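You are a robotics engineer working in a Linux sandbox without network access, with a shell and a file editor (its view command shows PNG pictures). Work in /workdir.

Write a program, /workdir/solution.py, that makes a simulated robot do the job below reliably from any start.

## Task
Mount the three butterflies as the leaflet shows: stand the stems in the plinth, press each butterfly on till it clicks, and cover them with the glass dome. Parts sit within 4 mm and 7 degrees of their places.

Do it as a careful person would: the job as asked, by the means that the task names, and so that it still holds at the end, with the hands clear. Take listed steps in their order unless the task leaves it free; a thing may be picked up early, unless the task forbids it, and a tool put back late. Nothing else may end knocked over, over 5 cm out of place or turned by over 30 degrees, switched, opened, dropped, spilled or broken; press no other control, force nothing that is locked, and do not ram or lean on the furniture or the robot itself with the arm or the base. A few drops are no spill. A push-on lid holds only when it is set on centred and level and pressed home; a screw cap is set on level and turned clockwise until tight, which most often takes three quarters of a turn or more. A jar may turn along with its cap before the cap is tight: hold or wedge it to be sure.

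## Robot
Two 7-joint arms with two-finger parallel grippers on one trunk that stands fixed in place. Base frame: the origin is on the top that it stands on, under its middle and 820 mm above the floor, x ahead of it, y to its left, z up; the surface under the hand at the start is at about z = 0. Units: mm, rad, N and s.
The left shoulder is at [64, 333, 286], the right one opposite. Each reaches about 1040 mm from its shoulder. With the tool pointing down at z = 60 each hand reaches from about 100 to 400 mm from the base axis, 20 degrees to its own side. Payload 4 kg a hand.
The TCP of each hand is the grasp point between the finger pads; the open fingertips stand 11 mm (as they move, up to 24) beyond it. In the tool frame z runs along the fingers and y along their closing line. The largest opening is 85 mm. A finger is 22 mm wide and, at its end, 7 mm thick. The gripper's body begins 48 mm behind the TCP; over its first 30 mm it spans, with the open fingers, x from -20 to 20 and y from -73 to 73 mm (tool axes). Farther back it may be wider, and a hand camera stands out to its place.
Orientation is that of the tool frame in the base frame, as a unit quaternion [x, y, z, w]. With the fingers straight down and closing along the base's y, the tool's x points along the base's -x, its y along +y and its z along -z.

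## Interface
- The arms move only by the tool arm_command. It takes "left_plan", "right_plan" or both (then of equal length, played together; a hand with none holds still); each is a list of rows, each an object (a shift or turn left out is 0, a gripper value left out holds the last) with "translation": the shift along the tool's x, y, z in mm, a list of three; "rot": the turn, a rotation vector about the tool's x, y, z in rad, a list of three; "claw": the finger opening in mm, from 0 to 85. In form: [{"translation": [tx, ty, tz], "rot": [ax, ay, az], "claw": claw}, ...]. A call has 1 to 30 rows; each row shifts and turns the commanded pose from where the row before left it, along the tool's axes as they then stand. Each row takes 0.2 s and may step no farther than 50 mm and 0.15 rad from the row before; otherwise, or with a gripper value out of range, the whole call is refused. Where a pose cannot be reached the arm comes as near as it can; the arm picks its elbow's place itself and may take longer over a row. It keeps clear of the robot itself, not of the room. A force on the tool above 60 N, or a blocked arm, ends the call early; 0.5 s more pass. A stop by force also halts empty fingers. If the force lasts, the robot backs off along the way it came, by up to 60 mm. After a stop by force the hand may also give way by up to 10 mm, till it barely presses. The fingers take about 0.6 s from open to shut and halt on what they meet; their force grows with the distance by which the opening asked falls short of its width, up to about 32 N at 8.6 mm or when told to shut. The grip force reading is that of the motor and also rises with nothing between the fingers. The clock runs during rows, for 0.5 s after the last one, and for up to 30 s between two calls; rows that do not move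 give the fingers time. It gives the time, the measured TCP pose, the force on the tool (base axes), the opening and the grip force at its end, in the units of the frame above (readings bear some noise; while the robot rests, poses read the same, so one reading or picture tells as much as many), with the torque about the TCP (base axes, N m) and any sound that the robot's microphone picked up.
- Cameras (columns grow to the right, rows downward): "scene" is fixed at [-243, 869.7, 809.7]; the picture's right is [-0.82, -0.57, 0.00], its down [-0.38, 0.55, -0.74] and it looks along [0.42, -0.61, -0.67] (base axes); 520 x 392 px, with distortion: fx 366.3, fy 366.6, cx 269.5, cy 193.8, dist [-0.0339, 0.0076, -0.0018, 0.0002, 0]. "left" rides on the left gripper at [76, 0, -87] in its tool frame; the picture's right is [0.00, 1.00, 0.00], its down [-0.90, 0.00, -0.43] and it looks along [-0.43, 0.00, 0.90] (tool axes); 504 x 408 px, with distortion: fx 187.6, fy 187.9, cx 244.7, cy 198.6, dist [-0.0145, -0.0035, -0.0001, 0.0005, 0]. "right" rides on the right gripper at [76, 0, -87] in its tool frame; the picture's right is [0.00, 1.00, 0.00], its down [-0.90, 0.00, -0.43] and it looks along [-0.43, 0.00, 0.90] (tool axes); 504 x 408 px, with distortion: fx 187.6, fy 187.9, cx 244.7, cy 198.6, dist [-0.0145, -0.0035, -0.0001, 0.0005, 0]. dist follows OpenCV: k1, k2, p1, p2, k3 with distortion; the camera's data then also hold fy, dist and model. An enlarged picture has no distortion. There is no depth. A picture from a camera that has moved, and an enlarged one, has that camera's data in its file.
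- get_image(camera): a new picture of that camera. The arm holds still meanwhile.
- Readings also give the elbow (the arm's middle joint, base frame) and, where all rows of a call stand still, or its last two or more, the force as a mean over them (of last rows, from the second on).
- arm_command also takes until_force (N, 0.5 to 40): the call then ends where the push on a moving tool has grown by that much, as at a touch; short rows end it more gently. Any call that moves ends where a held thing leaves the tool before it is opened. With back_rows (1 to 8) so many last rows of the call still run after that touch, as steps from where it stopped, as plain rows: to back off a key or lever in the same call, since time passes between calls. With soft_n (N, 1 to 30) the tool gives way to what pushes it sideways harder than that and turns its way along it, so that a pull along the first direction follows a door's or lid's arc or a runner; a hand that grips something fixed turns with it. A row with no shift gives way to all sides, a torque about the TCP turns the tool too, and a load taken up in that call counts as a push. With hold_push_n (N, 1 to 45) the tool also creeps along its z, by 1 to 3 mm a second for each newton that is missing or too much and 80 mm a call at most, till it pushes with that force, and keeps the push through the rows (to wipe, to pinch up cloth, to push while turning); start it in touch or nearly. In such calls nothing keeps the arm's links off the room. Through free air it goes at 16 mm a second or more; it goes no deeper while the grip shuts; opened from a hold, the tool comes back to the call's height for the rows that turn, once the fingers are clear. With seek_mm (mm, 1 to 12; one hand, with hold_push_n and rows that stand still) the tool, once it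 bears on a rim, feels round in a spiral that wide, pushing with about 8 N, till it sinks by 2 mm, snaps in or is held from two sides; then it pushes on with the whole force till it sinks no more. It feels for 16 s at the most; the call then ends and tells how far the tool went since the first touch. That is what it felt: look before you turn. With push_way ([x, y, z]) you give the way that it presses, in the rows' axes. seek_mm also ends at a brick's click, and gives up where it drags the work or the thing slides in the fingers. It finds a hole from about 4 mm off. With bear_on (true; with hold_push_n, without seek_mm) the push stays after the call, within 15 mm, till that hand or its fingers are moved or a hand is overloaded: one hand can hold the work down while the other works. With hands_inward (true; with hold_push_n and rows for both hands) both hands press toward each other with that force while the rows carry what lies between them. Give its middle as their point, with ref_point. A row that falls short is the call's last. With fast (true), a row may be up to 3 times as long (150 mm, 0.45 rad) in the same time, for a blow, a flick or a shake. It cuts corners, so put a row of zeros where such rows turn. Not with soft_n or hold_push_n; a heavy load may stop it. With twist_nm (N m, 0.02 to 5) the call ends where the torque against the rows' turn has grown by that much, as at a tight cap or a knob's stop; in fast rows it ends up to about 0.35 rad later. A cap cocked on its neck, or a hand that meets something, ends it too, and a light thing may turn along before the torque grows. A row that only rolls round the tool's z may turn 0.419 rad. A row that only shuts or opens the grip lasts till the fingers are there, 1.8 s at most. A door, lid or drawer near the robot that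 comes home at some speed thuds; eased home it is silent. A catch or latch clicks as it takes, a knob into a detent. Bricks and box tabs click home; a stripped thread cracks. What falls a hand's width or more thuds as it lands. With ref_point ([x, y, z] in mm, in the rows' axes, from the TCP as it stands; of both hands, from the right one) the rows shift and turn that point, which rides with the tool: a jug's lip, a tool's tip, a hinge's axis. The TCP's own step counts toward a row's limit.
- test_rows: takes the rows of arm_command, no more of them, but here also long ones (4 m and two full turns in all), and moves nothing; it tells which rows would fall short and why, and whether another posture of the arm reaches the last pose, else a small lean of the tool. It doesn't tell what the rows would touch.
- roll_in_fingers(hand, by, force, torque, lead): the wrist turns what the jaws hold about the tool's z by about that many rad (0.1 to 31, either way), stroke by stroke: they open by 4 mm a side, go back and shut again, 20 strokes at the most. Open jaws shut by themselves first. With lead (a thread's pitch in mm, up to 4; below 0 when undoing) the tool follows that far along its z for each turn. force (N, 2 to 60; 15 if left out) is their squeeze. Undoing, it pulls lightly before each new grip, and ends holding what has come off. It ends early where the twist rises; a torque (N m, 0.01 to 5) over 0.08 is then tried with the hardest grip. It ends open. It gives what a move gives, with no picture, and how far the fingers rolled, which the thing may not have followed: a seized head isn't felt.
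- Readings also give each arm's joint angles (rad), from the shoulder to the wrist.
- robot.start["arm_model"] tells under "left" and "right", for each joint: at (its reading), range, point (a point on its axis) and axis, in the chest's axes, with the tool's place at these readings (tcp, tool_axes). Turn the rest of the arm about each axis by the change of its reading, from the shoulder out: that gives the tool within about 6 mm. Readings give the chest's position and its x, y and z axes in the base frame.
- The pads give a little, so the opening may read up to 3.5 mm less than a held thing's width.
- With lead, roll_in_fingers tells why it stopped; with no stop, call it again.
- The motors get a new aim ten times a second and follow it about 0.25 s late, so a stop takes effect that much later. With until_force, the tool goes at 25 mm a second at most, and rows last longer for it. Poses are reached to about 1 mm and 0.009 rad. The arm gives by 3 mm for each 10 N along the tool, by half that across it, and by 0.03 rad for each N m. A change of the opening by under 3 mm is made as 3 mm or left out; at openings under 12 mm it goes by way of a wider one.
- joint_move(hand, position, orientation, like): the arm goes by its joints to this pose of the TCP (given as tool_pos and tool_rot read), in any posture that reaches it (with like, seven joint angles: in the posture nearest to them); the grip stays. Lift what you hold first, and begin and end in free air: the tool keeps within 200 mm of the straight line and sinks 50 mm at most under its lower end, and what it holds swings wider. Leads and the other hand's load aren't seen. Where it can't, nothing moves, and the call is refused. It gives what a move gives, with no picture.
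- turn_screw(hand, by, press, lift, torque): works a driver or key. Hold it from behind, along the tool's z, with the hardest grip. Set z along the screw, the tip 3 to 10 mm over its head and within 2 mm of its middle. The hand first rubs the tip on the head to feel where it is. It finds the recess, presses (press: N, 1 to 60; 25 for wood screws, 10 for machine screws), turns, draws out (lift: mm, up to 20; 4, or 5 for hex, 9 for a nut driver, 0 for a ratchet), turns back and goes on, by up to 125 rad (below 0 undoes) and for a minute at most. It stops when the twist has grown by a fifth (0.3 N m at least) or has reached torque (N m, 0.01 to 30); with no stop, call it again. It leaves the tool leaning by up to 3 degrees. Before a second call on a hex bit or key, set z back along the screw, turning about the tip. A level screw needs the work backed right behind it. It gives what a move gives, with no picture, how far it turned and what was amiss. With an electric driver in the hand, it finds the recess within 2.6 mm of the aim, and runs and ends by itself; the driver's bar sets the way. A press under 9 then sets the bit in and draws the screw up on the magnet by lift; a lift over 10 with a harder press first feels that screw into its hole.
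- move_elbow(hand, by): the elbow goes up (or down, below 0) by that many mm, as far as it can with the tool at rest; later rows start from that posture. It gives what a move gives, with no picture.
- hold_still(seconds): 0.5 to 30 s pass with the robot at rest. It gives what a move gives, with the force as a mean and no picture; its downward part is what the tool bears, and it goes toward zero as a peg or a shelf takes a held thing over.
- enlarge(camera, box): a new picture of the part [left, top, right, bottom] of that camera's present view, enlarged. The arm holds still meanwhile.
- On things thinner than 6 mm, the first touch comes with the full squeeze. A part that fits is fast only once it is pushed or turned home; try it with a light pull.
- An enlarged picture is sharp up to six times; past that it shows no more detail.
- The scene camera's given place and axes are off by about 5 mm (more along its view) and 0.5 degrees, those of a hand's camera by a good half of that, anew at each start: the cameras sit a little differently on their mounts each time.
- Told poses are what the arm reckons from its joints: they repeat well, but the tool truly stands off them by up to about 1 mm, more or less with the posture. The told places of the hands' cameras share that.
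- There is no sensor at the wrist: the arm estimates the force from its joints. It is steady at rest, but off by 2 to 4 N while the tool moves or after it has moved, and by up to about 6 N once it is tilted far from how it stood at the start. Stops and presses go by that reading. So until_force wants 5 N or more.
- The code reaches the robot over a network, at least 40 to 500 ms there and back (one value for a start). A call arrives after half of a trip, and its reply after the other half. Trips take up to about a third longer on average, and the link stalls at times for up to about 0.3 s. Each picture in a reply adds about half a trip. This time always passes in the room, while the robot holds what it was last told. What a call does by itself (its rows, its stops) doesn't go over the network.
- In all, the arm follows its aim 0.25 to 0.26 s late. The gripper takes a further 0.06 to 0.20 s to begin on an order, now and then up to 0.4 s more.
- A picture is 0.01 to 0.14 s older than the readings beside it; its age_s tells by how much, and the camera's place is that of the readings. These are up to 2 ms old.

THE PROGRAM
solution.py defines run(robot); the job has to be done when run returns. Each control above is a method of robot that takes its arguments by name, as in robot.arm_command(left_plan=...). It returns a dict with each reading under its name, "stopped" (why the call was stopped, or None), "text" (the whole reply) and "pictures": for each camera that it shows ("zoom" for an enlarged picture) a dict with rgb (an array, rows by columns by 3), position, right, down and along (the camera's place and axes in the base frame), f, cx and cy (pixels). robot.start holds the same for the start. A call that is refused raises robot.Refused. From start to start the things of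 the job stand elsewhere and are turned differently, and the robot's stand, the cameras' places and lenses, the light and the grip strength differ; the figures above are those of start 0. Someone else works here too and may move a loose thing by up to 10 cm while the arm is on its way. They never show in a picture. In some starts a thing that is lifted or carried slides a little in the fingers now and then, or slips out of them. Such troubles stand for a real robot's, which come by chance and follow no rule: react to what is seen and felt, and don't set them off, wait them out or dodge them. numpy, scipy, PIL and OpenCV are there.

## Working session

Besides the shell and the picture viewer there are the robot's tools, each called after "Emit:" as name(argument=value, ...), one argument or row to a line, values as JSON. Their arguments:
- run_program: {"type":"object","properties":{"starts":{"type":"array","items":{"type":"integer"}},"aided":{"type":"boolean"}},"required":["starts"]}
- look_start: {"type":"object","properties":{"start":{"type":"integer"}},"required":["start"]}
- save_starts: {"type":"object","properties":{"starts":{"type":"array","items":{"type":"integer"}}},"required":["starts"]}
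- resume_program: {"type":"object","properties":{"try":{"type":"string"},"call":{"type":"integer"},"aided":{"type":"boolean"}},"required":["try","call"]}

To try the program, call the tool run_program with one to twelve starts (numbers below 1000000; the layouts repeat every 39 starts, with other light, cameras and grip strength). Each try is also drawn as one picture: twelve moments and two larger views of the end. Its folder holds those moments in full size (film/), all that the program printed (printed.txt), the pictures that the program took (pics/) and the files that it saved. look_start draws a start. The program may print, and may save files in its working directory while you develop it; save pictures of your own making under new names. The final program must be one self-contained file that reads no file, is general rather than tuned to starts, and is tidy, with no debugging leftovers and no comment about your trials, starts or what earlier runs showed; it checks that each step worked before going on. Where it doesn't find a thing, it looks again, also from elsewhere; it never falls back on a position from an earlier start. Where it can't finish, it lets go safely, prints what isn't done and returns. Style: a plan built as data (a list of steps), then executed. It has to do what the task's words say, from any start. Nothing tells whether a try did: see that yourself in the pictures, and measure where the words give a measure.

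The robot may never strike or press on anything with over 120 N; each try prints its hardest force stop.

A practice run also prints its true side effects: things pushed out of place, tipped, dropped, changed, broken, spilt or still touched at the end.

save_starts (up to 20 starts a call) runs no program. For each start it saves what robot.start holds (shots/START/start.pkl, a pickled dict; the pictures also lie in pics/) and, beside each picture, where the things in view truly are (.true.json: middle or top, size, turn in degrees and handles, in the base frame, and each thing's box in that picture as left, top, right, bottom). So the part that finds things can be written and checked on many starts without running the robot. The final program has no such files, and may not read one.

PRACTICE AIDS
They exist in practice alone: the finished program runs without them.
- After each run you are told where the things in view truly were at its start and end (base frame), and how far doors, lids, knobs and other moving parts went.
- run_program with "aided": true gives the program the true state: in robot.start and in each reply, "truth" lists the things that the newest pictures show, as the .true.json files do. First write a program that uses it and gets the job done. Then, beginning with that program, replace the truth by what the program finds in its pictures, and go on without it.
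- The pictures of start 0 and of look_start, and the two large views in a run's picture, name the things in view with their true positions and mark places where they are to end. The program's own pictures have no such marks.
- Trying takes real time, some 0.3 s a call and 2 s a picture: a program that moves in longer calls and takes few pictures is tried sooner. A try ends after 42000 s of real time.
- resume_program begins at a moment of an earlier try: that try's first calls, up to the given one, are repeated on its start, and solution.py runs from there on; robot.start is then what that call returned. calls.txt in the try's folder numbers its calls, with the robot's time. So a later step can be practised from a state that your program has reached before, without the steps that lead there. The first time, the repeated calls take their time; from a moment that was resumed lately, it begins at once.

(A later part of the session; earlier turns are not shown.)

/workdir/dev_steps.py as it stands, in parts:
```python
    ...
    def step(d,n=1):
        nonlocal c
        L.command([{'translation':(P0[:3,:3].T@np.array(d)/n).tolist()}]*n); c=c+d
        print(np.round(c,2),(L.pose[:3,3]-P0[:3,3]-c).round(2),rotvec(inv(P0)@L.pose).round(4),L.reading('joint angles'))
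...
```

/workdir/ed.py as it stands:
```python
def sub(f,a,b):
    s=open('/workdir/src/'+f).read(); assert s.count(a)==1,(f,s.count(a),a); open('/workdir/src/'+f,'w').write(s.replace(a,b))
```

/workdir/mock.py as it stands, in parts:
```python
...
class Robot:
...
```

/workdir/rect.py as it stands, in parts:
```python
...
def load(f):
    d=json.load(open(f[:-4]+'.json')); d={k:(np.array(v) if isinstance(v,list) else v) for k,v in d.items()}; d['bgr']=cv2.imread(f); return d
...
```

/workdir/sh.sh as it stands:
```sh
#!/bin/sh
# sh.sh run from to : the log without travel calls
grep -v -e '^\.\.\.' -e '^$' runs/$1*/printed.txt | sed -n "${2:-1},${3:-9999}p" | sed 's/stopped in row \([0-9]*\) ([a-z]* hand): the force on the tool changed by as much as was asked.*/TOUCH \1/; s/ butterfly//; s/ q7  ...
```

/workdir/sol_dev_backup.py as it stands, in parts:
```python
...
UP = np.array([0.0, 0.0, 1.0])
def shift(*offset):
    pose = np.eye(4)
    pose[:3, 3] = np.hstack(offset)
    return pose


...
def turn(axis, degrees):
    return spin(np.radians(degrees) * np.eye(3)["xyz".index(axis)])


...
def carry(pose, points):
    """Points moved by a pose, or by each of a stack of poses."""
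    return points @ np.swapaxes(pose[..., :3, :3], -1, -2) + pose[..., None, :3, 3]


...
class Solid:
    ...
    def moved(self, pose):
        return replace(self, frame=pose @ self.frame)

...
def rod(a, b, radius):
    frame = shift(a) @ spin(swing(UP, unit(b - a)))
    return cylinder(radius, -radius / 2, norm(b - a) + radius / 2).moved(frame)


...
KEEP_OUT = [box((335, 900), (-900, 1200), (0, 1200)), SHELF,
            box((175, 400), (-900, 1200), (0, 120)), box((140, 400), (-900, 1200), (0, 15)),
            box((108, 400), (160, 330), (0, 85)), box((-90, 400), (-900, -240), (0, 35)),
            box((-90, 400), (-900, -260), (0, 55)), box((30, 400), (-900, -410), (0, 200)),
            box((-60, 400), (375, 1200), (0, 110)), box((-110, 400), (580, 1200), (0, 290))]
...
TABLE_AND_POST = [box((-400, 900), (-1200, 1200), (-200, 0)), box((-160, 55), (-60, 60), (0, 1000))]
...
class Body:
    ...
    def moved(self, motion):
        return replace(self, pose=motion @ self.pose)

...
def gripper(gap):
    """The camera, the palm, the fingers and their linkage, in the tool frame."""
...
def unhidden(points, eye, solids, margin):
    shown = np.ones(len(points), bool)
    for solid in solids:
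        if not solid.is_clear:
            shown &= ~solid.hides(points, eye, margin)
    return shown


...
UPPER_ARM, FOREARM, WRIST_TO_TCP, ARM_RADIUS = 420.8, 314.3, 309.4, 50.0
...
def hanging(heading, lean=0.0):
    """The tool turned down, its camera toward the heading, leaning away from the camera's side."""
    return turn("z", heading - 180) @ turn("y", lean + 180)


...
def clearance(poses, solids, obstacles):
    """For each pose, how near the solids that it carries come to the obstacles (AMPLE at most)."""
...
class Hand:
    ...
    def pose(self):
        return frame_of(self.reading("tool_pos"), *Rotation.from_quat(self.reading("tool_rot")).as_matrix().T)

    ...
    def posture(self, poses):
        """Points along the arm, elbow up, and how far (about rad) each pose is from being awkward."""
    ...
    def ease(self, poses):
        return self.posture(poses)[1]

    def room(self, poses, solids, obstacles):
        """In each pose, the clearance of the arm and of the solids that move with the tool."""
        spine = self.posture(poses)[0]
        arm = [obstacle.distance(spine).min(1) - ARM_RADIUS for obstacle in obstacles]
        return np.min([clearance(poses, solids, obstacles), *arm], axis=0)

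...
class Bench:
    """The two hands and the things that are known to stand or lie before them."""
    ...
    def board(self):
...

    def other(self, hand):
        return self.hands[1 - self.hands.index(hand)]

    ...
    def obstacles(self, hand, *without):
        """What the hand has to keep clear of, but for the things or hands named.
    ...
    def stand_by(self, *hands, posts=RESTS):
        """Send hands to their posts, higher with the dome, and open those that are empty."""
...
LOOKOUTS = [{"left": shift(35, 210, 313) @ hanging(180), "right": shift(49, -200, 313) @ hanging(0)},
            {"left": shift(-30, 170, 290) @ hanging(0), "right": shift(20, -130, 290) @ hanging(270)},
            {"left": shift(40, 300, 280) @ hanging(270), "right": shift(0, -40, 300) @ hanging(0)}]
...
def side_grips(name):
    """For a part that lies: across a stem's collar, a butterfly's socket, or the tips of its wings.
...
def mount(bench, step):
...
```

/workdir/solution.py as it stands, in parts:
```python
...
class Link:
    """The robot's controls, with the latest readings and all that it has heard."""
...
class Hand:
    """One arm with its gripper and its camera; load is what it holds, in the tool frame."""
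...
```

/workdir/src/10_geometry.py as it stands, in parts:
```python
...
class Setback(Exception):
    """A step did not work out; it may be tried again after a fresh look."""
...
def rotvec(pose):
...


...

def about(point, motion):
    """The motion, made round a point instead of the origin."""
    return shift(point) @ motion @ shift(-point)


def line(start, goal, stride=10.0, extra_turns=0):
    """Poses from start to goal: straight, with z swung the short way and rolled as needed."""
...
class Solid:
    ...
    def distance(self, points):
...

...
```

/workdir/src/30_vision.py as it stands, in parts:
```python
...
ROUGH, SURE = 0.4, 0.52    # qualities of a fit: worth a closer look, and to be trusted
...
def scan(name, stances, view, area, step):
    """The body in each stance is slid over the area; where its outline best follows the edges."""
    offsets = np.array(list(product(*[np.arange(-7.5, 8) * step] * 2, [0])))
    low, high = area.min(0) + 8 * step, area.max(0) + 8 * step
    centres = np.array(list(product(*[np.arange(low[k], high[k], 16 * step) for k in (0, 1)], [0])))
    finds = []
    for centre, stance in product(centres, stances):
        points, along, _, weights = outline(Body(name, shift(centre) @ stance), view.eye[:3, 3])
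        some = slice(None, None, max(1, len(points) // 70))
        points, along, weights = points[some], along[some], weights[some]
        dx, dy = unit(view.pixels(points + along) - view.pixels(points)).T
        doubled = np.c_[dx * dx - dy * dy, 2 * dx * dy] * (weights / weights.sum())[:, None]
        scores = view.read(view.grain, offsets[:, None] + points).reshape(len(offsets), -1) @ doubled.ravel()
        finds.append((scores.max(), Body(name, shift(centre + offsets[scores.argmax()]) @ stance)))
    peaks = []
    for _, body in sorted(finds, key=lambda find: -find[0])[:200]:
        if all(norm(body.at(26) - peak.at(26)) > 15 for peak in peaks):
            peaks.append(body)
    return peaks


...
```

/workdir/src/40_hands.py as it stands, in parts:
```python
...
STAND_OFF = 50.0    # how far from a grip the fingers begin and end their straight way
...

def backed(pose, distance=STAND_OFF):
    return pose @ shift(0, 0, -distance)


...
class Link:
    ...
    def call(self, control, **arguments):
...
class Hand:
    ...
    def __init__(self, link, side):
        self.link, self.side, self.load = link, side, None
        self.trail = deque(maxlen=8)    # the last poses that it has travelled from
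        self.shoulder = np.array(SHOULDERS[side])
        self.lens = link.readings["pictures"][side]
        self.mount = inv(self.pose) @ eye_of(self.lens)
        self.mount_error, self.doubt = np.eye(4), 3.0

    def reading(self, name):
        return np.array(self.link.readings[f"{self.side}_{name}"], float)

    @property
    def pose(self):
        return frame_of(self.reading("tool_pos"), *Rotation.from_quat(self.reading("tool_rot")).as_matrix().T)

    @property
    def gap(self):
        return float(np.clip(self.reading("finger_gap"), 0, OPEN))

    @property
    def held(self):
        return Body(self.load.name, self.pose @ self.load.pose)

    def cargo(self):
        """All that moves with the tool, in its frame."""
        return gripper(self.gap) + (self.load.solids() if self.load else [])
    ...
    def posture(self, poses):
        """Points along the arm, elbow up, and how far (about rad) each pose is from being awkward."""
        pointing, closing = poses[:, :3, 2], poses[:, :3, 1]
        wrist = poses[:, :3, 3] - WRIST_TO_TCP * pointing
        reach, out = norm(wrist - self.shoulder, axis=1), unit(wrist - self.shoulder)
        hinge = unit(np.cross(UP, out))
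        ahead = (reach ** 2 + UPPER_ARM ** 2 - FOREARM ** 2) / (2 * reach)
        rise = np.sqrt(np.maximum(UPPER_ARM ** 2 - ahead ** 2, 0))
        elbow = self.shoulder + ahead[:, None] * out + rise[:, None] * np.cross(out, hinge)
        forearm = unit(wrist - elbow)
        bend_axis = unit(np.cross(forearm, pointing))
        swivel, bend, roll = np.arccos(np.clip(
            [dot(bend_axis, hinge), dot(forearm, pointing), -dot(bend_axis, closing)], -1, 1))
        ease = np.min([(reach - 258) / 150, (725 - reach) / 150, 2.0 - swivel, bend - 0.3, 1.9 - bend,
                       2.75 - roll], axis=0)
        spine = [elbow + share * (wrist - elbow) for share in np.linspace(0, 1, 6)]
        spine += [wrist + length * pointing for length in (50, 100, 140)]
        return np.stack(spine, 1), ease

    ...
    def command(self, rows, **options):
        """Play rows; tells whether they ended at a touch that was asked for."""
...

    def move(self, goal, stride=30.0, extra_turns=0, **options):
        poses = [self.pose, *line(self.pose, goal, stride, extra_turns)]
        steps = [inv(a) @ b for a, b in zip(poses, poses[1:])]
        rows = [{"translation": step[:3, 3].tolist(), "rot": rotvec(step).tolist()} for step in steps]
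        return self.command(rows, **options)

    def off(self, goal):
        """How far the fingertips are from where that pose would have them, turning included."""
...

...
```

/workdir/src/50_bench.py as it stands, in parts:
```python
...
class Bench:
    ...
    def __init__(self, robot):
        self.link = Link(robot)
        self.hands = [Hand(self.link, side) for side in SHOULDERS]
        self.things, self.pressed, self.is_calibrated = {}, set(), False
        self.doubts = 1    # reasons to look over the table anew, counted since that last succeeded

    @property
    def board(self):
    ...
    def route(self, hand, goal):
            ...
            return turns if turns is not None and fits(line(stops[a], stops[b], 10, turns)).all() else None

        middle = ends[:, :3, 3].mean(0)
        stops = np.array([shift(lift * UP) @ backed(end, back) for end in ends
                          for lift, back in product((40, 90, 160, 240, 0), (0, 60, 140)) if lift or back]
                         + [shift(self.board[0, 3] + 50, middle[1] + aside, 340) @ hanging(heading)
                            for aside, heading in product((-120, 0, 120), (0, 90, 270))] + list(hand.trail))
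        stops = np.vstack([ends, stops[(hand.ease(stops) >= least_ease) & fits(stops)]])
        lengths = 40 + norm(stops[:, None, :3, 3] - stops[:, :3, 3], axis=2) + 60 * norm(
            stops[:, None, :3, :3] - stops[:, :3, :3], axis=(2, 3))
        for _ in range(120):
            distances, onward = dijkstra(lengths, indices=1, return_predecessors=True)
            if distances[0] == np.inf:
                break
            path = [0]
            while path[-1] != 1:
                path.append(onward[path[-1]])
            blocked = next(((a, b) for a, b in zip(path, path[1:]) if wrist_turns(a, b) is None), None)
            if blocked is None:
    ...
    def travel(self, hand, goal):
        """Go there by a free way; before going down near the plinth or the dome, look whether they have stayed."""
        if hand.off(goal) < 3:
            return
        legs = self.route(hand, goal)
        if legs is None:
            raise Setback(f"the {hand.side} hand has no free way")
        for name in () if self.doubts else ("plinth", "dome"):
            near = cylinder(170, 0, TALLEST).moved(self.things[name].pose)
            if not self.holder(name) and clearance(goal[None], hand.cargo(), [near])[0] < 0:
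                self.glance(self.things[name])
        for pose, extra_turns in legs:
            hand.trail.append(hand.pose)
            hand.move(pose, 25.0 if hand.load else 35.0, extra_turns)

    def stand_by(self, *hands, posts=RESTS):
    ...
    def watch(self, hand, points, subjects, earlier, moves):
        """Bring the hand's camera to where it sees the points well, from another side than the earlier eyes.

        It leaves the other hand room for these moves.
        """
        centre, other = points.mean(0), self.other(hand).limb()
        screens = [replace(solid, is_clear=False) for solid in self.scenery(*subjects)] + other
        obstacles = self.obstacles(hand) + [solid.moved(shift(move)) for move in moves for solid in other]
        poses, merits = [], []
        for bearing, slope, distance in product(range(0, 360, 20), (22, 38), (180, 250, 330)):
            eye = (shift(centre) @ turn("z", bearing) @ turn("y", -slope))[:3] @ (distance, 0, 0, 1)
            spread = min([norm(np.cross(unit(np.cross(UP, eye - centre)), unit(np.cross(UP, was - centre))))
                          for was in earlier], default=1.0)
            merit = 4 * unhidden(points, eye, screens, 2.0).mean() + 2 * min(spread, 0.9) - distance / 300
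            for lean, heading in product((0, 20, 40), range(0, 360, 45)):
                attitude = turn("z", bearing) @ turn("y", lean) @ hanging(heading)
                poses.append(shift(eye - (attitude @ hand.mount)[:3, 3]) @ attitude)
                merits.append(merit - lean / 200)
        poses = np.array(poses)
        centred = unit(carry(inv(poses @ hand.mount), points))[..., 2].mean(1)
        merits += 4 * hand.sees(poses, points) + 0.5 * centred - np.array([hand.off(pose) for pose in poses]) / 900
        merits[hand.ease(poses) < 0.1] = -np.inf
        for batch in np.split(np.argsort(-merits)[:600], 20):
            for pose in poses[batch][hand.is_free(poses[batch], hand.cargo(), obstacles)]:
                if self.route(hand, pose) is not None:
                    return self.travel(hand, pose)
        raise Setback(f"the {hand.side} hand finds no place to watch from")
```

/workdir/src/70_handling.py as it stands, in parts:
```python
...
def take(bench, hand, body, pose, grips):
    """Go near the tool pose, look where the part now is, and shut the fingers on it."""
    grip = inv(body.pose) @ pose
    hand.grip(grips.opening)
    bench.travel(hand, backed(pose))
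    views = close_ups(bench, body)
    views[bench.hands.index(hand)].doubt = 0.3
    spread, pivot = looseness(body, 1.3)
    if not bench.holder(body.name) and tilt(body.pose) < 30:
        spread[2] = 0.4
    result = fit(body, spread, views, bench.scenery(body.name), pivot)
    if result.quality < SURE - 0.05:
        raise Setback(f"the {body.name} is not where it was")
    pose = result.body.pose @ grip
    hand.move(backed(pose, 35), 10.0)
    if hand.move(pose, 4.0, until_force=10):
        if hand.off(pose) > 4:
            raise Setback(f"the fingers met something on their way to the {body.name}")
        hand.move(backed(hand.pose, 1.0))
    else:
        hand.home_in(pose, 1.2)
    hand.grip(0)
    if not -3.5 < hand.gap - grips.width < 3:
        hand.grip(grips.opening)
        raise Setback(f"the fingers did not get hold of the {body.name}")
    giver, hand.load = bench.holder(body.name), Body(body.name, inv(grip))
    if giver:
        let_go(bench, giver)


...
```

```bash
cd /workdir && ls shots | tr '\n' ' '; cat > t24.py <<'EOF'
import pickle,glob,json,numpy as np,re
for d in sorted(glob.glob('runs/01[5-9]*')):
    s=int(d.split('start')[1]); T={}
    try: L=pickle.load(open(d+'/log.pkl','rb'))
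    except Exception: continue
    k=s%39
    for c in ['scene','left','right']:
        for t in json.load(open(f'/workdir/shots/{k}/pics/000_{c}.true.json'))['things']: T[t['name']]=t
    F={}
    for e in L:
        if e.get('truth'): F.setdefault(e['truth']['name'],e['truth'])
    print(d,[(n,np.subtract(t['centre'],T[n]['centre']).round().tolist()) for n,t in F.items() if n in T and np.linalg.norm(np.subtract(t['centre'],T[n]['centre']))>3])
EOF
python3 t24.py; ./sh.sh 019_start47 285 330 | grep -v glance | cut -c1-170
```

```text
0 1 10 11 12 13 14 15 16 17 18 19 2 20 21 22 23 24 25 26 27 28 29 3 30 31 32 33 34 35 36 37 38 39 4 5 6 7 8 9 runs/015_start0 []
runs/015_start14 []
runs/016_start3 []
runs/017_start0 []
runs/017_start14 []
runs/018_start16 []
runs/018_start31 []
runs/018_start32 []
runs/018_start5 []
runs/019_start40 []
runs/019_start41 []
runs/019_start43 []
runs/019_start45 []
runs/019_start46 []
runs/019_start47 []
runs/019_start48 []
runs/019_start49 []
runs/019_start50 []
runs/019_start54 []
F154 review medium stem [ 313.8 -236.7 14.3] tilt 0.3 yaw 0.6 q 0.79 sh [0.74 0.83] seen [0.63 0.69] pics [109, 110] moved 0.6 err [-0.1 0.5 -0.2] tilt 0
F155 review long stem [ 346.1 -254.9 14.4] tilt 0.3 yaw 0.6 q 0.76 sh [0.75 0.77] seen [0.71 0.71] pics [109, 110] moved 0.6 err [-0.7 0.3 -0.1] tilt 0
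 #278 l rows 13 [346.2, 231.3, 321.3] F[1.2, -2.4, -1.0] gap 85.2 
 #279 r rows 1 [345.7, -257.8, 198.2] F[0.8, 0.5, -1.1] gap 34.0 
 #280 r rows 8 [236.8, -14.7, 242.3] F[0.7, 1.2, -0.7] gap 34.0 
F156 take dome [257.8 -33. 8.1] tilt 7.4 yaw 135.1 q 0.76 sh [0.78 0.74] seen [1. 1.] pics [111, 112] moved 1.0 err [0.1 0.5 0.8] tilt 7
 #283 r rows 2 [235.5, -14.1, 225.5] F[0.8, -0.3, 1.2] gap 34.0 
 #284 r rows 9 uf10 [240.0, -16.6, 192.1] F[0.3, 0.1, -0.2] gap 34.0 
 #285 r rows 1 [239.7, -16.2, 192.1] F[1.4, 0.4, 0.5] gap 23.1 
 #286 r rows 25 [239.8, -16.3, 232.8] F[1.3, -0.5, -1.8] gap 0.0 stopped in row 7 (right hand): the held thing left the tool; the commanded pose is now the measured one 
Setback: stopped in row 7 (right hand): the held thing left the tool; the commanded pose is now the measured one
 #287 l rows 1 [346.5, 230.8, 321.4] F[1.2, -2.3, -0.8] gap 85.2 
 #288 r rows 1 [239.8, -16.5, 240.9] F[1.1, -0.2, 0.1] gap 0.0 
 #289 r rows 16 [322.7, -559.5, 329.4] F[0.3, 1.9, 0.0] gap 0.0 
 #290 r rows 1 [322.7, -559.3, 329.3] F[-0.4, 0.6, 0.6] gap 84.8 
 #291 l rows 27 [360.7, 10.4, 313.7] F[-1.0, 0.9, 0.5] gap 85.2 
 #292 r rows 5 [372.8, -398.3, 314.1] F[0.0, 0.5, 0.5] gap 84.8 
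F157 find board [ 325. -199.1 0.3] tilt 0.0 yaw -0.2 q 0.96 sh [0.96 0.97] seen [0.99 0.98] pics [115, 116] moved 0.1
F158 find_plinth plinth [ 324.6 -255.2 7.9] tilt 0.0 yaw 1.4 q 0.79 sh [0.85 0.74] seen [0.53 0.57] pics [117, 118] moved 0.2
F165 find_plinth plinth [ 324.6 -255.2 7.8] tilt 0.0 yaw 1.1 q 0.72 sh [0.78 0.66] seen [0.55 0.6 ] pics [117, 118] moved 0.1
F166 find_plinth plinth [ 324.6 -255.2 7.8] tilt 0.0 yaw 1.5 q 0.79 sh [0.85 0.74] seen [0.53 0.57] pics [117, 118] moved 0.1
F167 find_plinth plinth [ 324.6 -255.2 7.8] tilt 0.0 yaw 0.8 q 0.75 sh [0.8 0.7] seen [0.53 0.55] pics [117, 118] moved 0.1
F168 find_plinth plinth [ 324.6 -255.3 7.8] tilt 0.0 yaw 13.6 q 0.65 sh [0.7 0.61] seen [0.52 0.57] pics [117, 118] moved 0.1
F174 register plinth [ 324.5 -255.2 7.7] tilt 0.0 yaw 0.5 q 0.80 sh [0.85 0.74] seen [0.55 0.57] pics [119, 120] moved 0.1
F175 review blue [ 346.2 -255.1 108.8] tilt 0.2 yaw -0.9 q 0.73 sh [0.78 0.69] seen [1. 1.] pics [119, 120] moved 0.2 err [-0.9 -0.1 -0.2] tilt 0
F176 review orange [ 313.9 -236.8 79.1] tilt 0.3 yaw -0.8 q 0.71 sh [0.68 0.74] seen [1. 0.86] pics [119, 120] moved 0.5 err [-0.1 0.1 0.1] tilt 0
F177 review yellow [ 314. -272.8 48.9] tilt 0.4 yaw -0.6 q 0.75 sh [0.75 0.75] seen [0.5 0.99] pics [119, 120] moved 0.4 err [-0.9 0. -0.1] tilt 0
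F178 review short stem [ 314.1 -273. 14. ] tilt 0.6 yaw 0.5 q 0.73 sh [0.75 0.72] seen [0.21 0.53] pics [119, 120] moved 0.7 err [-1.1 0.1 -0.5] tilt 0
F179 review medium stem [ 313.6 -236.7 14. ] tilt 0.3 yaw 0.5 q 0.77 sh [0.79 0.75] seen [0.64 0.43] pics [119, 120] moved 0.6 err [-0.4 0.5 -0.5] tilt 0
F180 review long stem [ 345.8 -254.4 13.8] tilt 0.8 yaw 0.5 q 0.75 sh [0.76 0.74] seen [0.71 0.72] pics [119, 120] moved 0.5 err [-0.9 0. -0.7] tilt 0
F181 find dome [256.3 -29.4 7.5] tilt 6.9 yaw 135.0 q 0.86 sh [0.84 0.87] seen [1. 0.93] pics [121, 122] moved 4.2 err [1.3 0.8 0.4] tilt 7
 #307 l rows 27 [346.6, 231.1, 318.3] F[0.1, -1.5, 0.7] gap 85.2 
 #308 r rows 1 [372.7, -398.4, 314.1] F[0.2, -0.6, -0.1] gap 34.3 
 #309 r rows 12 [236.7, -10.8, 240.2] F[1.0, -1.2, -0.5] gap 34.3 
F182 take dome [255.6 -30. 7.7] tilt 7.1 yaw 135.0 q 0.79 sh [0.79 0.79] seen [1. 1.] pics [127, 128] moved 1.0 err [0.4 0.3 0.5] tilt 7
 #312 r rows 2 [235.5, -11.2, 226.6] F[1.2, -0.3, -1.1] gap 34.3 
 #313 r rows 9 uf10 [238.7, -15.4, 191.8] F[0.7, 1.8, -0.3] gap 34.3 
 #314 r rows 1 [238.2, -15.4, 191.4] F[0.8, 1.2, -0.4] gap 23.1 
 #315 r rows 25 [237.5, -16.1, 340.7] F[0.8, 0.1, -4.2] gap 23.1 
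 #317 r rows 11 [324.8, -255.1, 356.3] F[1.0, 1.4, -4.1] gap 23.1 
 #319 l rows 18 [346.1, -139.3, 177.1] F[-0.4, 1.1, 0.3] gap 85.2 
 #322 l rows 9 [415.0, -179.3, 180.0] F[0.1, 2.8, -1.1] gap 85.2 
F186 register plinth [ 324.6 -255.3 7.6] tilt 0.0 yaw 0.0 q 0.69 sh [0.74 0.67 0.66] seen [0.65 0.65 0.6 ] pics [131, 133, 134] moved 0.2 err [-0.4 0.7 -0.4] tilt 0
```

```bash
cd /workdir && cat > t25.py <<'EOF'
from mock import *
L=pickle.load(open('runs/019_start41/log.pkl','rb'))
T={}
for e in L:
    if e['quality']>.6 and e['tag'][0] in('find','register','review'): T[e['name']]=Body(e['name'],e['pose'])
R=Robot(1); b=Bench(R); R.bench=b; b.things.update(T); b.doubts=1; b.stand_by(*b.hands)
body=T['blue butterfly']; print(body.pose)
for hand in b.hands:
  for g in side_grips(body.name):
    poses=(body.pose@np.array([turn('z',0),turn('z',180)])@g.poses[:,None]).reshape(-1,4,4)
    ok=(poses[:,2,2]<-.6)&(hand.ease(poses)>0)
    ob=b.obstacles(hand,body.name,b.other(hand).side)
    r=hand.room(poses[ok],gripper(g.opening),ob); i=np.argsort(-r)[:4]
    print(hand.side,g.width,ok.sum(),r[i])
    for p in poses[ok][i[:2]]: print(p[:3,3],p[:3,2],[ (k,round(c,1)) for k,o in enumerate(ob) for c in [clearance(p[None],gripper(g.opening),[o])[0]] if c<4])
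EOF
python3 t25.py
```

```text
[[   0.2   -0.1   -1.   217. ]
 [  -0.    -1.     0.1 -409.9]
 [  -1.    -0.    -0.2   14.8]
 [   0.     0.     0.     1. ]]
left 12.6 70 [-2.4 -2.4 -2.5 -2.5]
[ 214.2 -403.7   35.2] [ 0.1 -0.3 -1. ] [(12, np.float64(-2.4)), (14, np.float64(-2.4)), (15, np.float64(-1.8))]
[ 214.2 -403.7   35.2] [ 0.1 -0.3 -1. ] [(12, np.float64(-2.4)), (14, np.float64(-2.4)), (15, np.float64(-1.8))]
left 44.0 336 [-2.5 -2.5 -2.7 -2.7]
[ 172.2 -400.9   28.2] [-0.1 -0.1 -1. ] [(0, np.float64(2.1)), (12, np.float64(-2.5))]
[ 172.2 -400.9   28.2] [-0.1 -0.1 -1. ] [(0, np.float64(2.1)), (12, np.float64(-2.5))]
right 12.6 51 [-3.2 -3.2 -3.5 -3.5]
[ 215.9 -403.6   36.5] [-0.4 -0.2 -0.9] [(12, np.float64(-2.0)), (14, np.float64(-3.2)), (15, np.float64(-1.1)), (25, np.float64(0.5)), (26, np.float64(-1.2)), (27, np.float64(-1.1))]
[ 215.9 -403.6   36.5] [-0.4 -0.2 -0.9] [(12, np.float64(-2.0)), (14, np.float64(-3.2)), (15, np.float64(-1.1)), (25, np.float64(0.5)), (26, np.float64(-1.2)), (27, np.float64(-1.1))]
right 44.0 70 [ 0.2  0.2  0.  -0.1]
[ 177.3 -407.4   29.8] [-0.3  0.2 -0.9] [(0, np.float64(1.9)), (12, np.float64(0.2))]
[ 177.3 -407.4   29.8] [-0.3  0.2 -0.9] [(0, np.float64(1.9)), (12, np.float64(0.2))]
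```

```bash
cd /workdir && cat > t26.py <<'EOF'
from mock import *
R=Robot(1); b=Bench(R); R.bench=b
xs=np.arange(-170,151,20); ys=np.arange(-300,381,20)
def vis(hand,P,board):
    pts=carry(board,np.array(list(product(xs,ys,[20.]))))
    local=carry(inv(P),pts); rays=carry(inv(hand.mount),local)
    ok=unhidden(local,hand.mount[:3,3],gripper(85)[1:],6.0)&(np.abs(rays[:,:2])<rays[:,2:]*(1.25,1.0)).all(1)
    eye=(P@hand.mount)[:3,3]
    return ok&(norm(pts-eye,axis=1)<700)
def limb(hand,P):
    sp=hand.posture(P[None])[0][0]
    J=[hand.shoulder*(1,1,0),hand.shoulder,sp[0],*carry(P,np.outer([-WRIST_TO_TCP,-175],UP))]
    return [rod(a,c,ARM_RADIUS) for a,c in zip(J,J[1:])]+[s.moved(P) for s in gripper(85)]
def both(posts,board):
    P=[board@posts[h.side] for h in b.hands]; pts=carry(board,np.array(list(product(xs,ys,[20.]))))
    return [vis(h,P[i],board)&unhidden(pts,(P[i]@h.mount)[:3,3],limb(b.hands[1-i],P[1-i]),3) for i,h in enumerate(b.hands)]
def show(posts):
    V=both(posts,shift(300,-225,0)); M=(V[0]*1+V[1]*2).reshape(len(xs),len(ys))
    print('\n'.join(f'{x:5d} '+''.join('.LR#'[v] for v in row[::-1]) for x,row in list(zip(xs,M))[::-1])); print((M==3).mean())
if __name__=='__main__':
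    print('y from',ys[-1],'to',ys[0])
    for p in LOOKOUTS: show(p)
EOF
python3 t26.py
```

```text
y from 380 to -300
  150 LLLLLLLLL##########################
  130 LLLLLLLL###########################
  110 LLLLLLLL###########################
   90 LLLLLLL###########################R
   70 LLLLLL###########################RR
   50 LLLLLL###########################RR
   30 LLLLL###########################RRR
   10 LLLLL###########################RRR
  -10 LLLL###########################RRRR
  -30 LLLL###########################RRRR
  -50 LLL###########################RRRRR
  -70 LLL###########################RRRRR
  -90 LL###########################RRRRRR
 -110 LLL################LLLL######RRRRRR
 -130 LLL##############LLLLLL#####RRRRRRR
 -150 LLLL############LLLLLLL#####RRRRRRR
 -170 LLLL###########LLLLLLLL####RRRRRRRR
0.7109243697478992
  150 LLLLLLL######LLLLLLL########RRRRRRR
  130 LLLLLLL######################RRRRRR
  110 LLLLLLL######################RRRRRR
   90 LLLLLLL#######################RRRRR
   70 LLLLLLL#######################RRRRR
   50 LLLLLLL########################RRRR
   30 LLLLLLL#########################RRR
   10 LLLLLLL#########################RRR
  -10 LLLLLLL##########################RR
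  -30 LLLLLLL##########################RR
  -50 LLLLLLL###########################R
  -70 LLLLLLL###########################R
  -90 LLLLLLL############################
 -110 LLLLLLL######LLLLLLL###############
 -130 LLLLLLL###LLLLLLLLLL###############
 -150 LLLLLLLLLLLLLLLLLLLL###############
 -170 L....LLLLLLLLLLLL..RR##############
0.6386554621848739
  150 LLL###########RRRRRRRRRRRRRRRRRRRRR
  130 LL############RRRRRRRRRRRRRRRRRRRRR
  110 LL############RRRRRRRRRRRRRRRRRRRRR
   90 L#############RRRRRRRRRRRRRRRRRRRRR
   70 ##############RRRRRRRRRRRRRRRRRRRRR
   50 ##############RRRRRRRRRRRRRRRRRRRRR
   30 ##############RRRRRRRRRRRRRRRRRRRRR
   10 ##############RRRRRRRRRRRRRRRRRRRRR
  -10 ##############RRRRRRRRRRRRRRRRRRRRR
  -30 ##############RRRRRRRRRRRRRRRRRRRRR
  -50 ##############RRRRRRRRRRRRRRRRRRRRR
  -70 ##############RRRRRRRRRRRRRRRRRRRRR
  -90 ##############RRRRRRRRRRRRRRRRRRRRR
 -110 ##############RRRRRRRRRRRRRRRRRRRRR
 -130 ##############RRRRRRRRRRRRRRRRRRRRR
 -150 ###########LLL.RRRRRRRRRRRRR....RRR
 -170 #########LLLLL.RRRRRRRRRRRRR.....RR
0.373109243697479
```

```bash
cd /workdir && cat > t27.py <<'EOF'
from t26 import *
boards=[shift(x,y,0) for x in (275,325) for y in (-250,-200)]
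C={}
for h in b.hands:
    C[h.side]=[]
    for x,y,z,hd in product((-60,-20,20,60),range(-330,401,45),(290,),range(0,360,45)):
        P=shift(x,y,z)@hanging(hd); ok=True
        for B in boards:
            Q=np.array([B@P,B@shift(0,0,80)@P]); ob=TABLE_AND_POST+[s.moved(B) for s in KEEP_OUT]
            if h.ease(Q).min()<.25 or h.room(Q,gripper(85),ob).min()<20: ok=False;break
        if ok: C[h.side].append(((x,y,z,hd),P,vis(h,shift(300,-225,0)@P,shift(300,-225,0))))
    print(h.side,len(C[h.side]))
V=both(LOOKOUTS[0],shift(300,-225,0)); cover=V[0]&V[1]
W=np.array([(1 if -140<=x<=140 and -240<=y<=300 else .4) for x,y in product(xs,ys)])
for rnd in range(2):
    S=sorted([(((l[2]&r[2])*W*(1+2*~cover)).sum(),i,j) for i,l in enumerate(C['left']) for j,r in enumerate(C['right']) if l[0][1]-r[0][1]>=300],reverse=True)[:400]
    best=[]
    for _,i,j in S:
        l,r=C['left'][i],C['right'][j]; V=both({'left':l[1],'right':r[1]},shift(300,-225,0))
        best.append((((V[0]&V[1])*W*(1+2*~cover)).sum(),l[0],r[0],i,j))
    best.sort(reverse=True); print(*best[:6],sep='\n'); _,_,_,i,j=best[0]
    p={'left':C['left'][i][1],'right':C['right'][j][1]}; show(p); V=both(p,shift(300,-225,0)); cover|=V[0]&V[1]; print(cover.mean())
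EOF
time python3 t27.py
```

```text
left 147
right 363
(np.float64(504.6), (20, 255, 290, 0), (-20, -60, 290, 0), 91, 129)
(np.float64(504.6), (-60, 210, 290, 180), (60, -105, 290, 0), 14, 306)
(np.float64(501.59999999999997), (-60, 210, 290, 180), (20, -105, 290, 0), 14, 214)
(np.float64(498.79999999999995), (20, 210, 290, 0), (20, -105, 290, 0), 85, 214)
(np.float64(498.4), (-20, 210, 290, 0), (20, -105, 290, 0), 48, 214)
(np.float64(498.20000000000005), (-20, 210, 290, 0), (-20, -105, 290, 0), 48, 122)
  150 LLLLL####################RRRRRRRRRR
  130 LLLL######################RRRRRRRRR
  110 LLLL######################RRRRRRRRR
   90 LLL########################RRRRRRRR
   70 LLL#########################RRRRRRR
   50 LL##########################RRRRRRR
   30 LL###########################RRRRRR
   10 L############################RRRRRR
  -10 ##############################RRRRR
  -30 ##############################RRRRR
  -50 ###############################RRRR
  -70 ###############################RRRR
  -90 ################################RRR
 -110 R############RRR################RRR
 -130 R############RRRRR###############RR
 -150 R############...RRR##########LLL#RR
 -170 R###########L...RRRR#########LLLL#R
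0.7512605042016807
0.8621848739495799
(np.float64(427.19999999999993), (-20, 165, 290, 0), (-20, -150, 290, 0), 42, 116)
(np.float64(426.4), (20, 165, 290, 0), (-20, -150, 290, 0), 79, 116)
(np.float64(424.80000000000007), (20, 165, 290, 0), (20, -150, 290, 0), 79, 208)
(np.float64(421.20000000000005), (-20, 165, 290, 0), (20, -150, 290, 0), 42, 208)
(np.float64(420.79999999999995), (-20, 165, 290, 180), (20, -150, 290, 0), 44, 208)
(np.float64(420.79999999999995), (-20, 165, 290, 180), (-20, -150, 290, 0), 44, 116)
  150 LLLLLLLLL####################RRRRRR
  130 LLLLLLLLL####################RRRRRR
  110 LLLLLLLL######################RRRRR
   90 LLLLLLLL######################RRRRR
   70 LLLLLLL########################RRRR
   50 LLLLLLL########################RRRR
   30 LLLLLL##########################RRR
   10 LLLLL############################RR
  -10 LLLLL############################RR
  -30 LLLL##############################R
  -50 LLLL##############################R
  -70 LLL################################
  -90 LLL################################
 -110 LL#################################
 -130 LL#################################
 -150 L#RRR############L...############LL
 -170 .RRRR###########LL...R###########LL
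0.7579831932773109
0.9142857142857143
real	0m25.507s
user	0m24.470s
sys	0m0.136s
```

```bash
cd /workdir && sed -i 's/^W=.*/W=np.array([(1 if y<=-80 else .15) for x,y in product(xs,ys)])/; s/range(2):/range(1):/' t27.py && python3 t27.py
```

```text
left 147
right 363
(np.float64(341.20000000000005), (-60, 120, 290, 180), (-20, -195, 290, 0), 2, 110)
(np.float64(338.65), (-60, 120, 290, 180), (20, -195, 290, 0), 2, 202)
(np.float64(336.25), (-60, 120, 290, 180), (60, -195, 290, 0), 2, 294)
(np.float64(333.40000000000003), (-60, 120, 290, 180), (20, -195, 290, 225), 2, 205)
(np.float64(332.95), (-60, 120, 290, 180), (60, -195, 290, 225), 2, 297)
(np.float64(332.85), (-60, 120, 290, 180), (-60, -195, 290, 0), 2, 19)
  150 .......LLLL#########RRRRRRRR#######
  130 .......LLLL#########RRRRRRR########
  110 L......LLL##########RRRRRR#########
   90 LL.....LLL##########RRRRR##########
   70 LLLL...LL###########RRR############
   50 LLLLLLLLL##########################
   30 LLLLLLLL###########################
   10 LLLLLLLL###########################
  -10 LLLLLLL############################
  -30 LLLLLLL############################
  -50 LLLLLL#############################
  -70 LLLLLL#############################
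  -90 LLLLL##############################
 -110 LLLL##############################R
 -130 LLLL##############################R
 -150 LLL#################LLL##########RR
 -170 LLL################LLLL##########RR
0.7260504201680672
0.8403361344537815
```

```bash
cd /workdir && cp -r src src_v2 && cat > e1.py <<'EOF'
from ed import sub
# --- hands
sub('40_hands.py','''        self.trail = deque(maxlen=8)    # the last poses that it has travelled from
''','''        self.trail = deque(maxlen=8)    # the last poses that it has travelled from
        self.shortfalls = []            # poses that it has failed to reach
''')
sub('40_hands.py','''                       2.75 - roll], axis=0)
''','''                       2.75 - roll, *(2 * distance(poses, pose) / 100 - 1 for pose in self.shortfalls)], axis=0)
''')
sub('10_geometry.py','''def about(point, motion):
    """The motion, made round a point instead of the origin."""
    return shift(point) @ motion @ shift(-point)
''','''def distance(a, b):
    """How far poses are apart; a turn of one degree counts about as 2 mm."""
    return norm((a - b)[..., :3, 3], axis=-1) + 80 * norm((a - b)[..., :3, :3], axis=(-2, -1))
''')
sub('40_hands.py','''2 * distance(poses, pose) / 100 - 1''','''distance(poses, pose) / 60 - 1''')
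sub('40_hands.py','''    def move(self, goal, stride=30.0, extra_turns=0, **options):
        poses = [self.pose, *line(self.pose, goal, stride, extra_turns)]
        steps = [inv(a) @ b for a, b in zip(poses, poses[1:])]
        rows = [{"translation": step[:3, 3].tolist(), "rot": rotvec(step).tolist()} for step in steps]
        return self.command(rows, **options)
''','''    def move(self, goal, stride, **options):
        """Go straight to the goal; tells whether a touch that was asked for came first."""
        poses = [self.pose, *line(self.pose, goal, stride)]
        steps = [inv(a) @ b for a, b in zip(poses, poses[1:])]
        rows = [{"translation": step[:3, 3].tolist(), "rot": rotvec(step).tolist()} for step in steps]
        has_touched = self.command(rows, **options)
        if not has_touched and self.off(goal) > 6:
            self.shortfalls.append(goal)
            raise Setback(f"the {self.side} arm has fallen short")
        return has_touched

    def raise_elbow(self):
        """Moves are planned for an arm with its elbow up; bring it back there if it has drifted."""
        for _ in range(4):
            if norm(self.posture(self.pose[None])[0][0, 0] - self.reading("elbow")) > 40:
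                self.link.call("move_elbow", hand=self.side, by=150)

    def fly(self, goal, extra_turns):
        """A long move through free air, in stages."""
        self.trail.append(self.pose)
        for stage in line(self.pose, goal, 450.0, extra_turns):
            self.raise_elbow()
            self.move(stage, 25.0 if self.load else 35.0)
        self.raise_elbow()
''')
sub('50_bench.py','''            hand.trail.append(hand.pose)
            hand.move(pose, 25.0 if hand.load else 35.0, extra_turns)
''','''            hand.fly(pose, extra_turns)
''')
sub('50_bench.py','''        lengths = 40 + norm(stops[:, None, :3, 3] - stops[:, :3, 3], axis=2) + 60 * norm(
            stops[:, None, :3, :3] - stops[:, :3, :3], axis=(2, 3))
''','''        lengths = 40 + distance(stops[:, None], stops)
''')
sub('50_bench.py','''for bearing, slope, distance in product(range(0, 360, 20), (22, 38), (180, 250, 330)):
            eye = (shift(centre) @ turn("z", bearing) @ turn("y", -slope))[:3] @ (distance, 0, 0, 1)''','''for bearing, slope, remove in product(range(0, 360, 20), (22, 38), (180, 250, 330)):
            eye = (shift(centre) @ turn("z", bearing) @ turn("y", -slope))[:3] @ (remove, 0, 0, 1)''')
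sub('50_bench.py','- distance / 300','- remove / 300')
sub('40_hands.py','''def backed(pose, distance=STAND_OFF):
    return pose @ shift(0, 0, -distance)''','''def backed(pose, length=STAND_OFF):
    return pose @ shift(0, 0, -length)''')
sub('50_bench.py','''        self.doubts = 1    # reasons to look over the table anew, counted since that last succeeded
''','''        self.doubts = 1     # reasons to look over the table anew, counted since that last succeeded
        self.retries = 0    # how often the present step has failed
''')
sub('70_handling.py','hand.move(backed(hand.pose, 1.0))','hand.move(backed(hand.pose, 1.0), 1.0)')
# --- vision
sub('30_vision.py','''    @property
    def is_refuted(self):''','''    @property
    def is_sure(self):
        """The thing is there, and no camera with a good view of it says otherwise."""
        return self.quality > SURE and (self.shares[self.seen > 0.5] > 0.33).all()

    @property
    def is_refuted(self):''')
sub('30_vision.py','''    """The body in each stance is slid over the area; where its outline best follows the edges."""''','''    """The body in each stance is slid over the area's floor; where its outline best follows the edges."""''')
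sub('30_vision.py','''for k in (0, 1)], [0])))
    finds''','''for k in (0, 1)], [area[:, 2].min()])))
    finds''')
EOF
python3 e1.py; grep -n "about(" src/*.py
```

```text
(no output)
```

```bash
cd /workdir && cat > dev_x.py <<'EOF'


def run(robot):
    np.set_printoptions(precision=2,suppress=True,linewidth=200)
    pics={s:robot.get_image(camera=s)['pictures'][s] for s in ('left','right')}
    link=Link(robot); link.readings['pictures']=pics
    h=Hand(link,'right')
    _c=link.call
    def call(c,**k):
        r=_c(c,**k); sp,e=h.posture(h.pose[None])
        print(c[:6],h.pose[:3,3].round(),'q',h.reading('joint angles'),'el',round(norm(h.reading('elbow')-sp[0,0])),'ease',e); return r
    link.call=call
    start=h.pose
    goal=shift(265,-281,150)@np.eye(4); goal[:3,:3]=(turn('z',180)@start)[:3,:3]
    h.fly(goal,0)
    h.fly(shift(0,0,100)@goal,0)
    for g in (shift(275,-610,330)@hanging(0),shift(324,-450,313)@hanging(0),shift(324,-350,200)@hanging(0),shift(275,-610,330)@hanging(0),shift(254,-400,200)@hanging(270,20)):
        print('go'); k=next(k for k in (0,1,-1) if h.ease(line(h.pose,g,10,k)).min()>-.05); h.fly(g,k)
EOF
cat src/[1-8]*.py dev_x.py > solution.py
```

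```text
(no output)
```

Emit:
resume_program(
  try="019_start40",
  call=205,
)

```text
start 40: the program ran to its end; ended at 406 s after 41 calls; force stops 0; side effects: dome fly orange is still touched; picture: runs/021_start40/film.png
truly, at the start (base frame, mm): long brass stem middle [315.0, -203.0, 65.0], turned -90.0 degrees; medium brass stem middle [239.0, -203.0, 50.0], turned -90.0 degrees; short brass stem middle [347.0, -207.0, 31.0], turned -157.0 degrees; glass dome middle [290.0, -67.0, 98.0], turned 92.0 degrees; blue enamel butterfly middle [201.0, -394.0, 15.0], turned 38.0 degrees; orange enamel butterfly middle [297.0, -421.0, 38.0], turned -90.0 degrees; yellow enamel butterfly middle [255.0, -421.0, 38.0], turned -90.0 degrees; wax warmer plug middle [618.0, 50.0, 260.0], turned -90.0 degrees; perfume bottle middle [543.0, -467.0, 517.0], turned -98.0 degrees; perfume bottle middle [539.0, -533.0, 515.0], turned -92.0 degrees; nail lamp plug middle [618.0, -150.0, 260.0], turned -90.0 degrees; perfume bottle middle [524.0, -603.0, 510.0], turned -91.0 degrees; battery charger plug middle [618.0, -505.0, 260.0], turned -90.0 degrees; ring box middle [550.0, -371.0, 497.0], turned -88.0 degrees; curling wand plug middle [618.0, -440.0, 260.0], turned -90.0 degrees; ring box lid middle [549.0, -371.0, 519.0], turned to -0.0 degrees (shut 0.0, open 115.0)
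truly, at the end (base frame, mm): long brass stem middle [295.0, -306.0, 67.0], turned -89.0 degrees; medium brass stem middle [264.0, -287.0, 52.0], turned -119.0 degrees; short brass stem middle [265.0, -325.0, 37.0], turned -85.0 degrees; glass dome middle [290.0, -67.0, 98.0], turned 92.0 degrees; blue enamel butterfly middle [201.0, -394.0, 15.0], turned 38.0 degrees; orange enamel butterfly middle [254.0, -407.0, 180.0], turned -90.0 degrees; yellow enamel butterfly middle [265.0, -325.0, 71.0], turned -90.0 degrees; curling wand switch middle [235.0, -530.0, 44.0], turned to -0.0 degrees (shut 0.0, open 50.0); display plinth middle [275.0, -306.0, 21.0], turned -90.0 degrees; rechargeable cell middle [340.0, -531.0, 8.0], turned -70.0 degrees; butterfly parts board middle [275.0, -250.0, 13.0], turned -90.0 degrees; curling wand middle [240.0, -630.0, 18.0], turned -90.0 degrees; hair dryer switch middle [313.0, 263.0, 48.0], turned to -0.0 degrees (shut 0.0, open 50.0); roller heater lid middle [484.0, 215.0, 102.0], turned to -0.0 degrees (shut 0.0, open 95.0); curling wand cord middle [500.0, -447.0, 49.0]; hair dryer middle [295.0, 230.0, 36.0], turned -90.0 degrees
truly, parts that move: ring box lid turns from 0 (shut) to 115 (open) degrees: -0 at the start, -0 to -0 on the way, -0 at the end; curling wand switch turns from 0 (shut) to 50 (open) degrees: -0 at the start, -0 to -0 on the way, -0 at the end; lavender oil bottle pump slides from 0 (shut) to 14 (open) mm: -0 at the start, -0 to -0 on the way, -0 at the end; sprung minus contact slides from 0 (shut) to 4 (open) mm: -0 at the start, -0 to -0 on the way, -0 at the end; nail lamp button slides from 0 (shut) to 3 (open) mm: -0 at the start, -0 to -0 on the way, -0 at the end; hair dryer switch turns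 from 0 (shut) to 50 (open) degrees: -0 at the start, -0 to -0 on the way, -0 at the end; roller heater lid turns from 0 (shut) to 95 (open) degrees: -0 at the start, -0 to -0 on the way, -0 at the end; roller heater switch turns from 0 (shut) to 50 (open) degrees: -0 at the start, -0 to -0 on the way, -0 at the end
  0.6   0.94  0.41] el 70 ease [0.27]
move_e [ 265. -281.  150.] q [ 2.94 -0.27  2.22  2.38  0.6   0.94  0.41] el 70 ease [0.27]
move_e [ 265. -281.  150.] q [ 2.94 -0.27  2.22  2.38  0.6   0.94  0.41] el 70 ease [0.27]
arm_co [ 265. -280.  250.] q [2.48 0.15 2.04 2.18 0.19 1.19 1.06] el 73 ease [0.66]
move_e [ 265. -281.  250.] q [2.82 0.08 2.31 2.17 0.26 1.21 0.95] el 40 ease [0.66]
move_e [ 265. -281.  250.] q [2.82 0.08 2.31 2.17 0.26 1.21 0.96] el 40 ease [0.66]
move_e [ 265. -281.  250.] q [2.82 0.08 2.31 2.17 0.26 1.21 0.96] el 40 ease [0.66]
move_e [ 265. -281.  250.] q [2.82 0.08 2.31 2.17 0.26 1.21 0.96] el 40 ease [0.66]
go
move_e [ 265. -281.  250.] q [2.82 0.08 2.31 2.17 0.26 1.21 0.96] el 40 ease [0.66]
move_e [ 265. -281.  250.] q [2.82 0.08 2.31 2.17 0.26 1.21 0.96] el 40 ease [0.66]
move_e [ 265. -281.  250.] q [2.82 0.08 2.31 2.17 0.26 1.21 0.96] el 40 ease [0.66]
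move_e [ 265. -281.  250.] q [2.82 0.08 2.31 2.17 0.26 1.21 0.96] el 40 ease [0.66]
arm_co [ 270. -446.  289.] q [2.17 0.24 2.7  2.11 0.05 1.16 1.3 ] el 79 ease [0.71]
move_e [ 270. -446.  289.] q [2.17 0.24 2.7  2.11 0.06 1.16 1.31] el 80 ease [0.71]
move_e [ 270. -446.  289.] q [2.17 0.24 2.7  2.11 0.06 1.16 1.31] el 79 ease [0.72]
move_e [ 270. -446.  289.] q [2.17 0.24 2.7  2.11 0.06 1.16 1.31] el 79 ease [0.72]
move_e [ 270. -446.  289.] q [2.17 0.24 2.7  2.11 0.06 1.16 1.31] el 79 ease [0.72]
arm_co [ 275. -610.  330.] q [ 1.73 -0.11  2.67  1.68  0.05  1.36  0.92] el 5 ease [0.54]
go
arm_co [ 324. -449.  313.] q [ 1.82  0.08  2.38  1.89 -0.06  1.31  0.58] el 40 ease [0.6]
move_e [ 324. -450.  313.] q [ 1.82  0.08  2.38  1.89 -0.06  1.31  0.58] el 39 ease [0.6]
go
arm_co [ 324. -349.  200.] q [ 2.01 -0.04  2.13  2.23  0.04  0.89  0.09] el 4 ease [0.58]
go
arm_co [ 276. -610.  331.] q [ 1.64 -0.12  2.54  1.68  0.07  1.36  0.9 ] el 11 ease [0.53]
go
arm_co [ 265. -505.  266.] q [ 1.68  0.2   2.45  2.14  0.    1.03 -0.02] el 80 ease [0.75]
move_e [ 265. -505.  266.] q [ 2.2   0.13  2.87  2.13  0.12  1.03 -0.17] el 39 ease [0.75]
arm_co [ 254. -400.  199.] q [ 1.91  0.34  2.11  2.43  0.07  0.81 -1.4 ] el 149 ease [0.17]
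move_e [ 254. -400.  199.] q [ 2.15  0.21  2.24  2.43  0.25  0.83 -1.65] el 94 ease [0.17]
move_e [ 254. -400.  199.] q [ 2.42  0.15  2.44  2.42  0.35  0.85 -1.78] el 62 ease [0.17]
move_e [ 254. -400.  199.] q [ 2.42  0.15  2.44  2.42  0.35  0.85 -1.78] el 62 ease [0.17]
move_e [ 254. -400.  199.] q [ 2.42  0.15  2.44  2.42  0.35  0.85 -1.78] el 62 ease [0.17]
```

```bash
cd /workdir && grep -v '^$' runs/021_start40/printed.txt | head -16 | cut -c1-200
```

```text
move_e [ 298. -449.  177.] q [ 1.74 -0.32  2.42  2.13 -0.07  1.   -0.84] el 63 ease [0.74]
move_e [ 298. -449.  177.] q [ 2.02 -0.27  2.78  2.12 -0.18  1.02 -0.69] el 23 ease [0.74]
arm_co [ 286. -393.  168.] q [ 1.9  -0.09  2.34  2.34 -0.05  0.8  -0.04] el 12 ease [0.35]
arm_co [ 276. -337.  159.] q [ 2.03 -0.01  1.98  2.43  0.18  0.71  0.33] el 7 ease [0.16]
arm_co [ 265. -281.  150.] q [ 2.76 -0.39  1.93  2.38  0.7   1.05  0.23] el 128 ease [0.28]
move_e [ 265. -281.  150.] q [ 2.94 -0.27  2.23  2.38  0.6   0.94  0.41] el 69 ease [0.28]
move_e [ 265. -281.  150.] q [ 2.94 -0.27  2.22  2.38  0.6   0.94  0.41] el 70 ease [0.27]
move_e [ 265. -281.  150.] q [ 2.94 -0.27  2.22  2.38  0.6   0.94  0.41] el 70 ease [0.27]
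move_e [ 265. -281.  150.] q [ 2.94 -0.27  2.22  2.38  0.6   0.94  0.41] el 70 ease [0.27]
move_e [ 265. -281.  150.] q [ 2.94 -0.27  2.22  2.38  0.6   0.94  0.41] el 70 ease [0.27]
move_e [ 265. -281.  150.] q [ 2.94 -0.27  2.22  2.38  0.6   0.94  0.41] el 70 ease [0.27]
move_e [ 265. -281.  150.] q [ 2.94 -0.27  2.22  2.38  0.6   0.94  0.41] el 70 ease [0.27]
move_e [ 265. -281.  150.] q [ 2.94 -0.27  2.22  2.38  0.6   0.94  0.41] el 70 ease [0.27]
arm_co [ 265. -280.  250.] q [2.48 0.15 2.04 2.18 0.19 1.19 1.06] el 73 ease [0.66]
move_e [ 265. -281.  250.] q [2.82 0.08 2.31 2.17 0.26 1.21 0.95] el 40 ease [0.66]
move_e [ 265. -281.  250.] q [2.82 0.08 2.31 2.17 0.26 1.21 0.96] el 40 ease [0.66]
```

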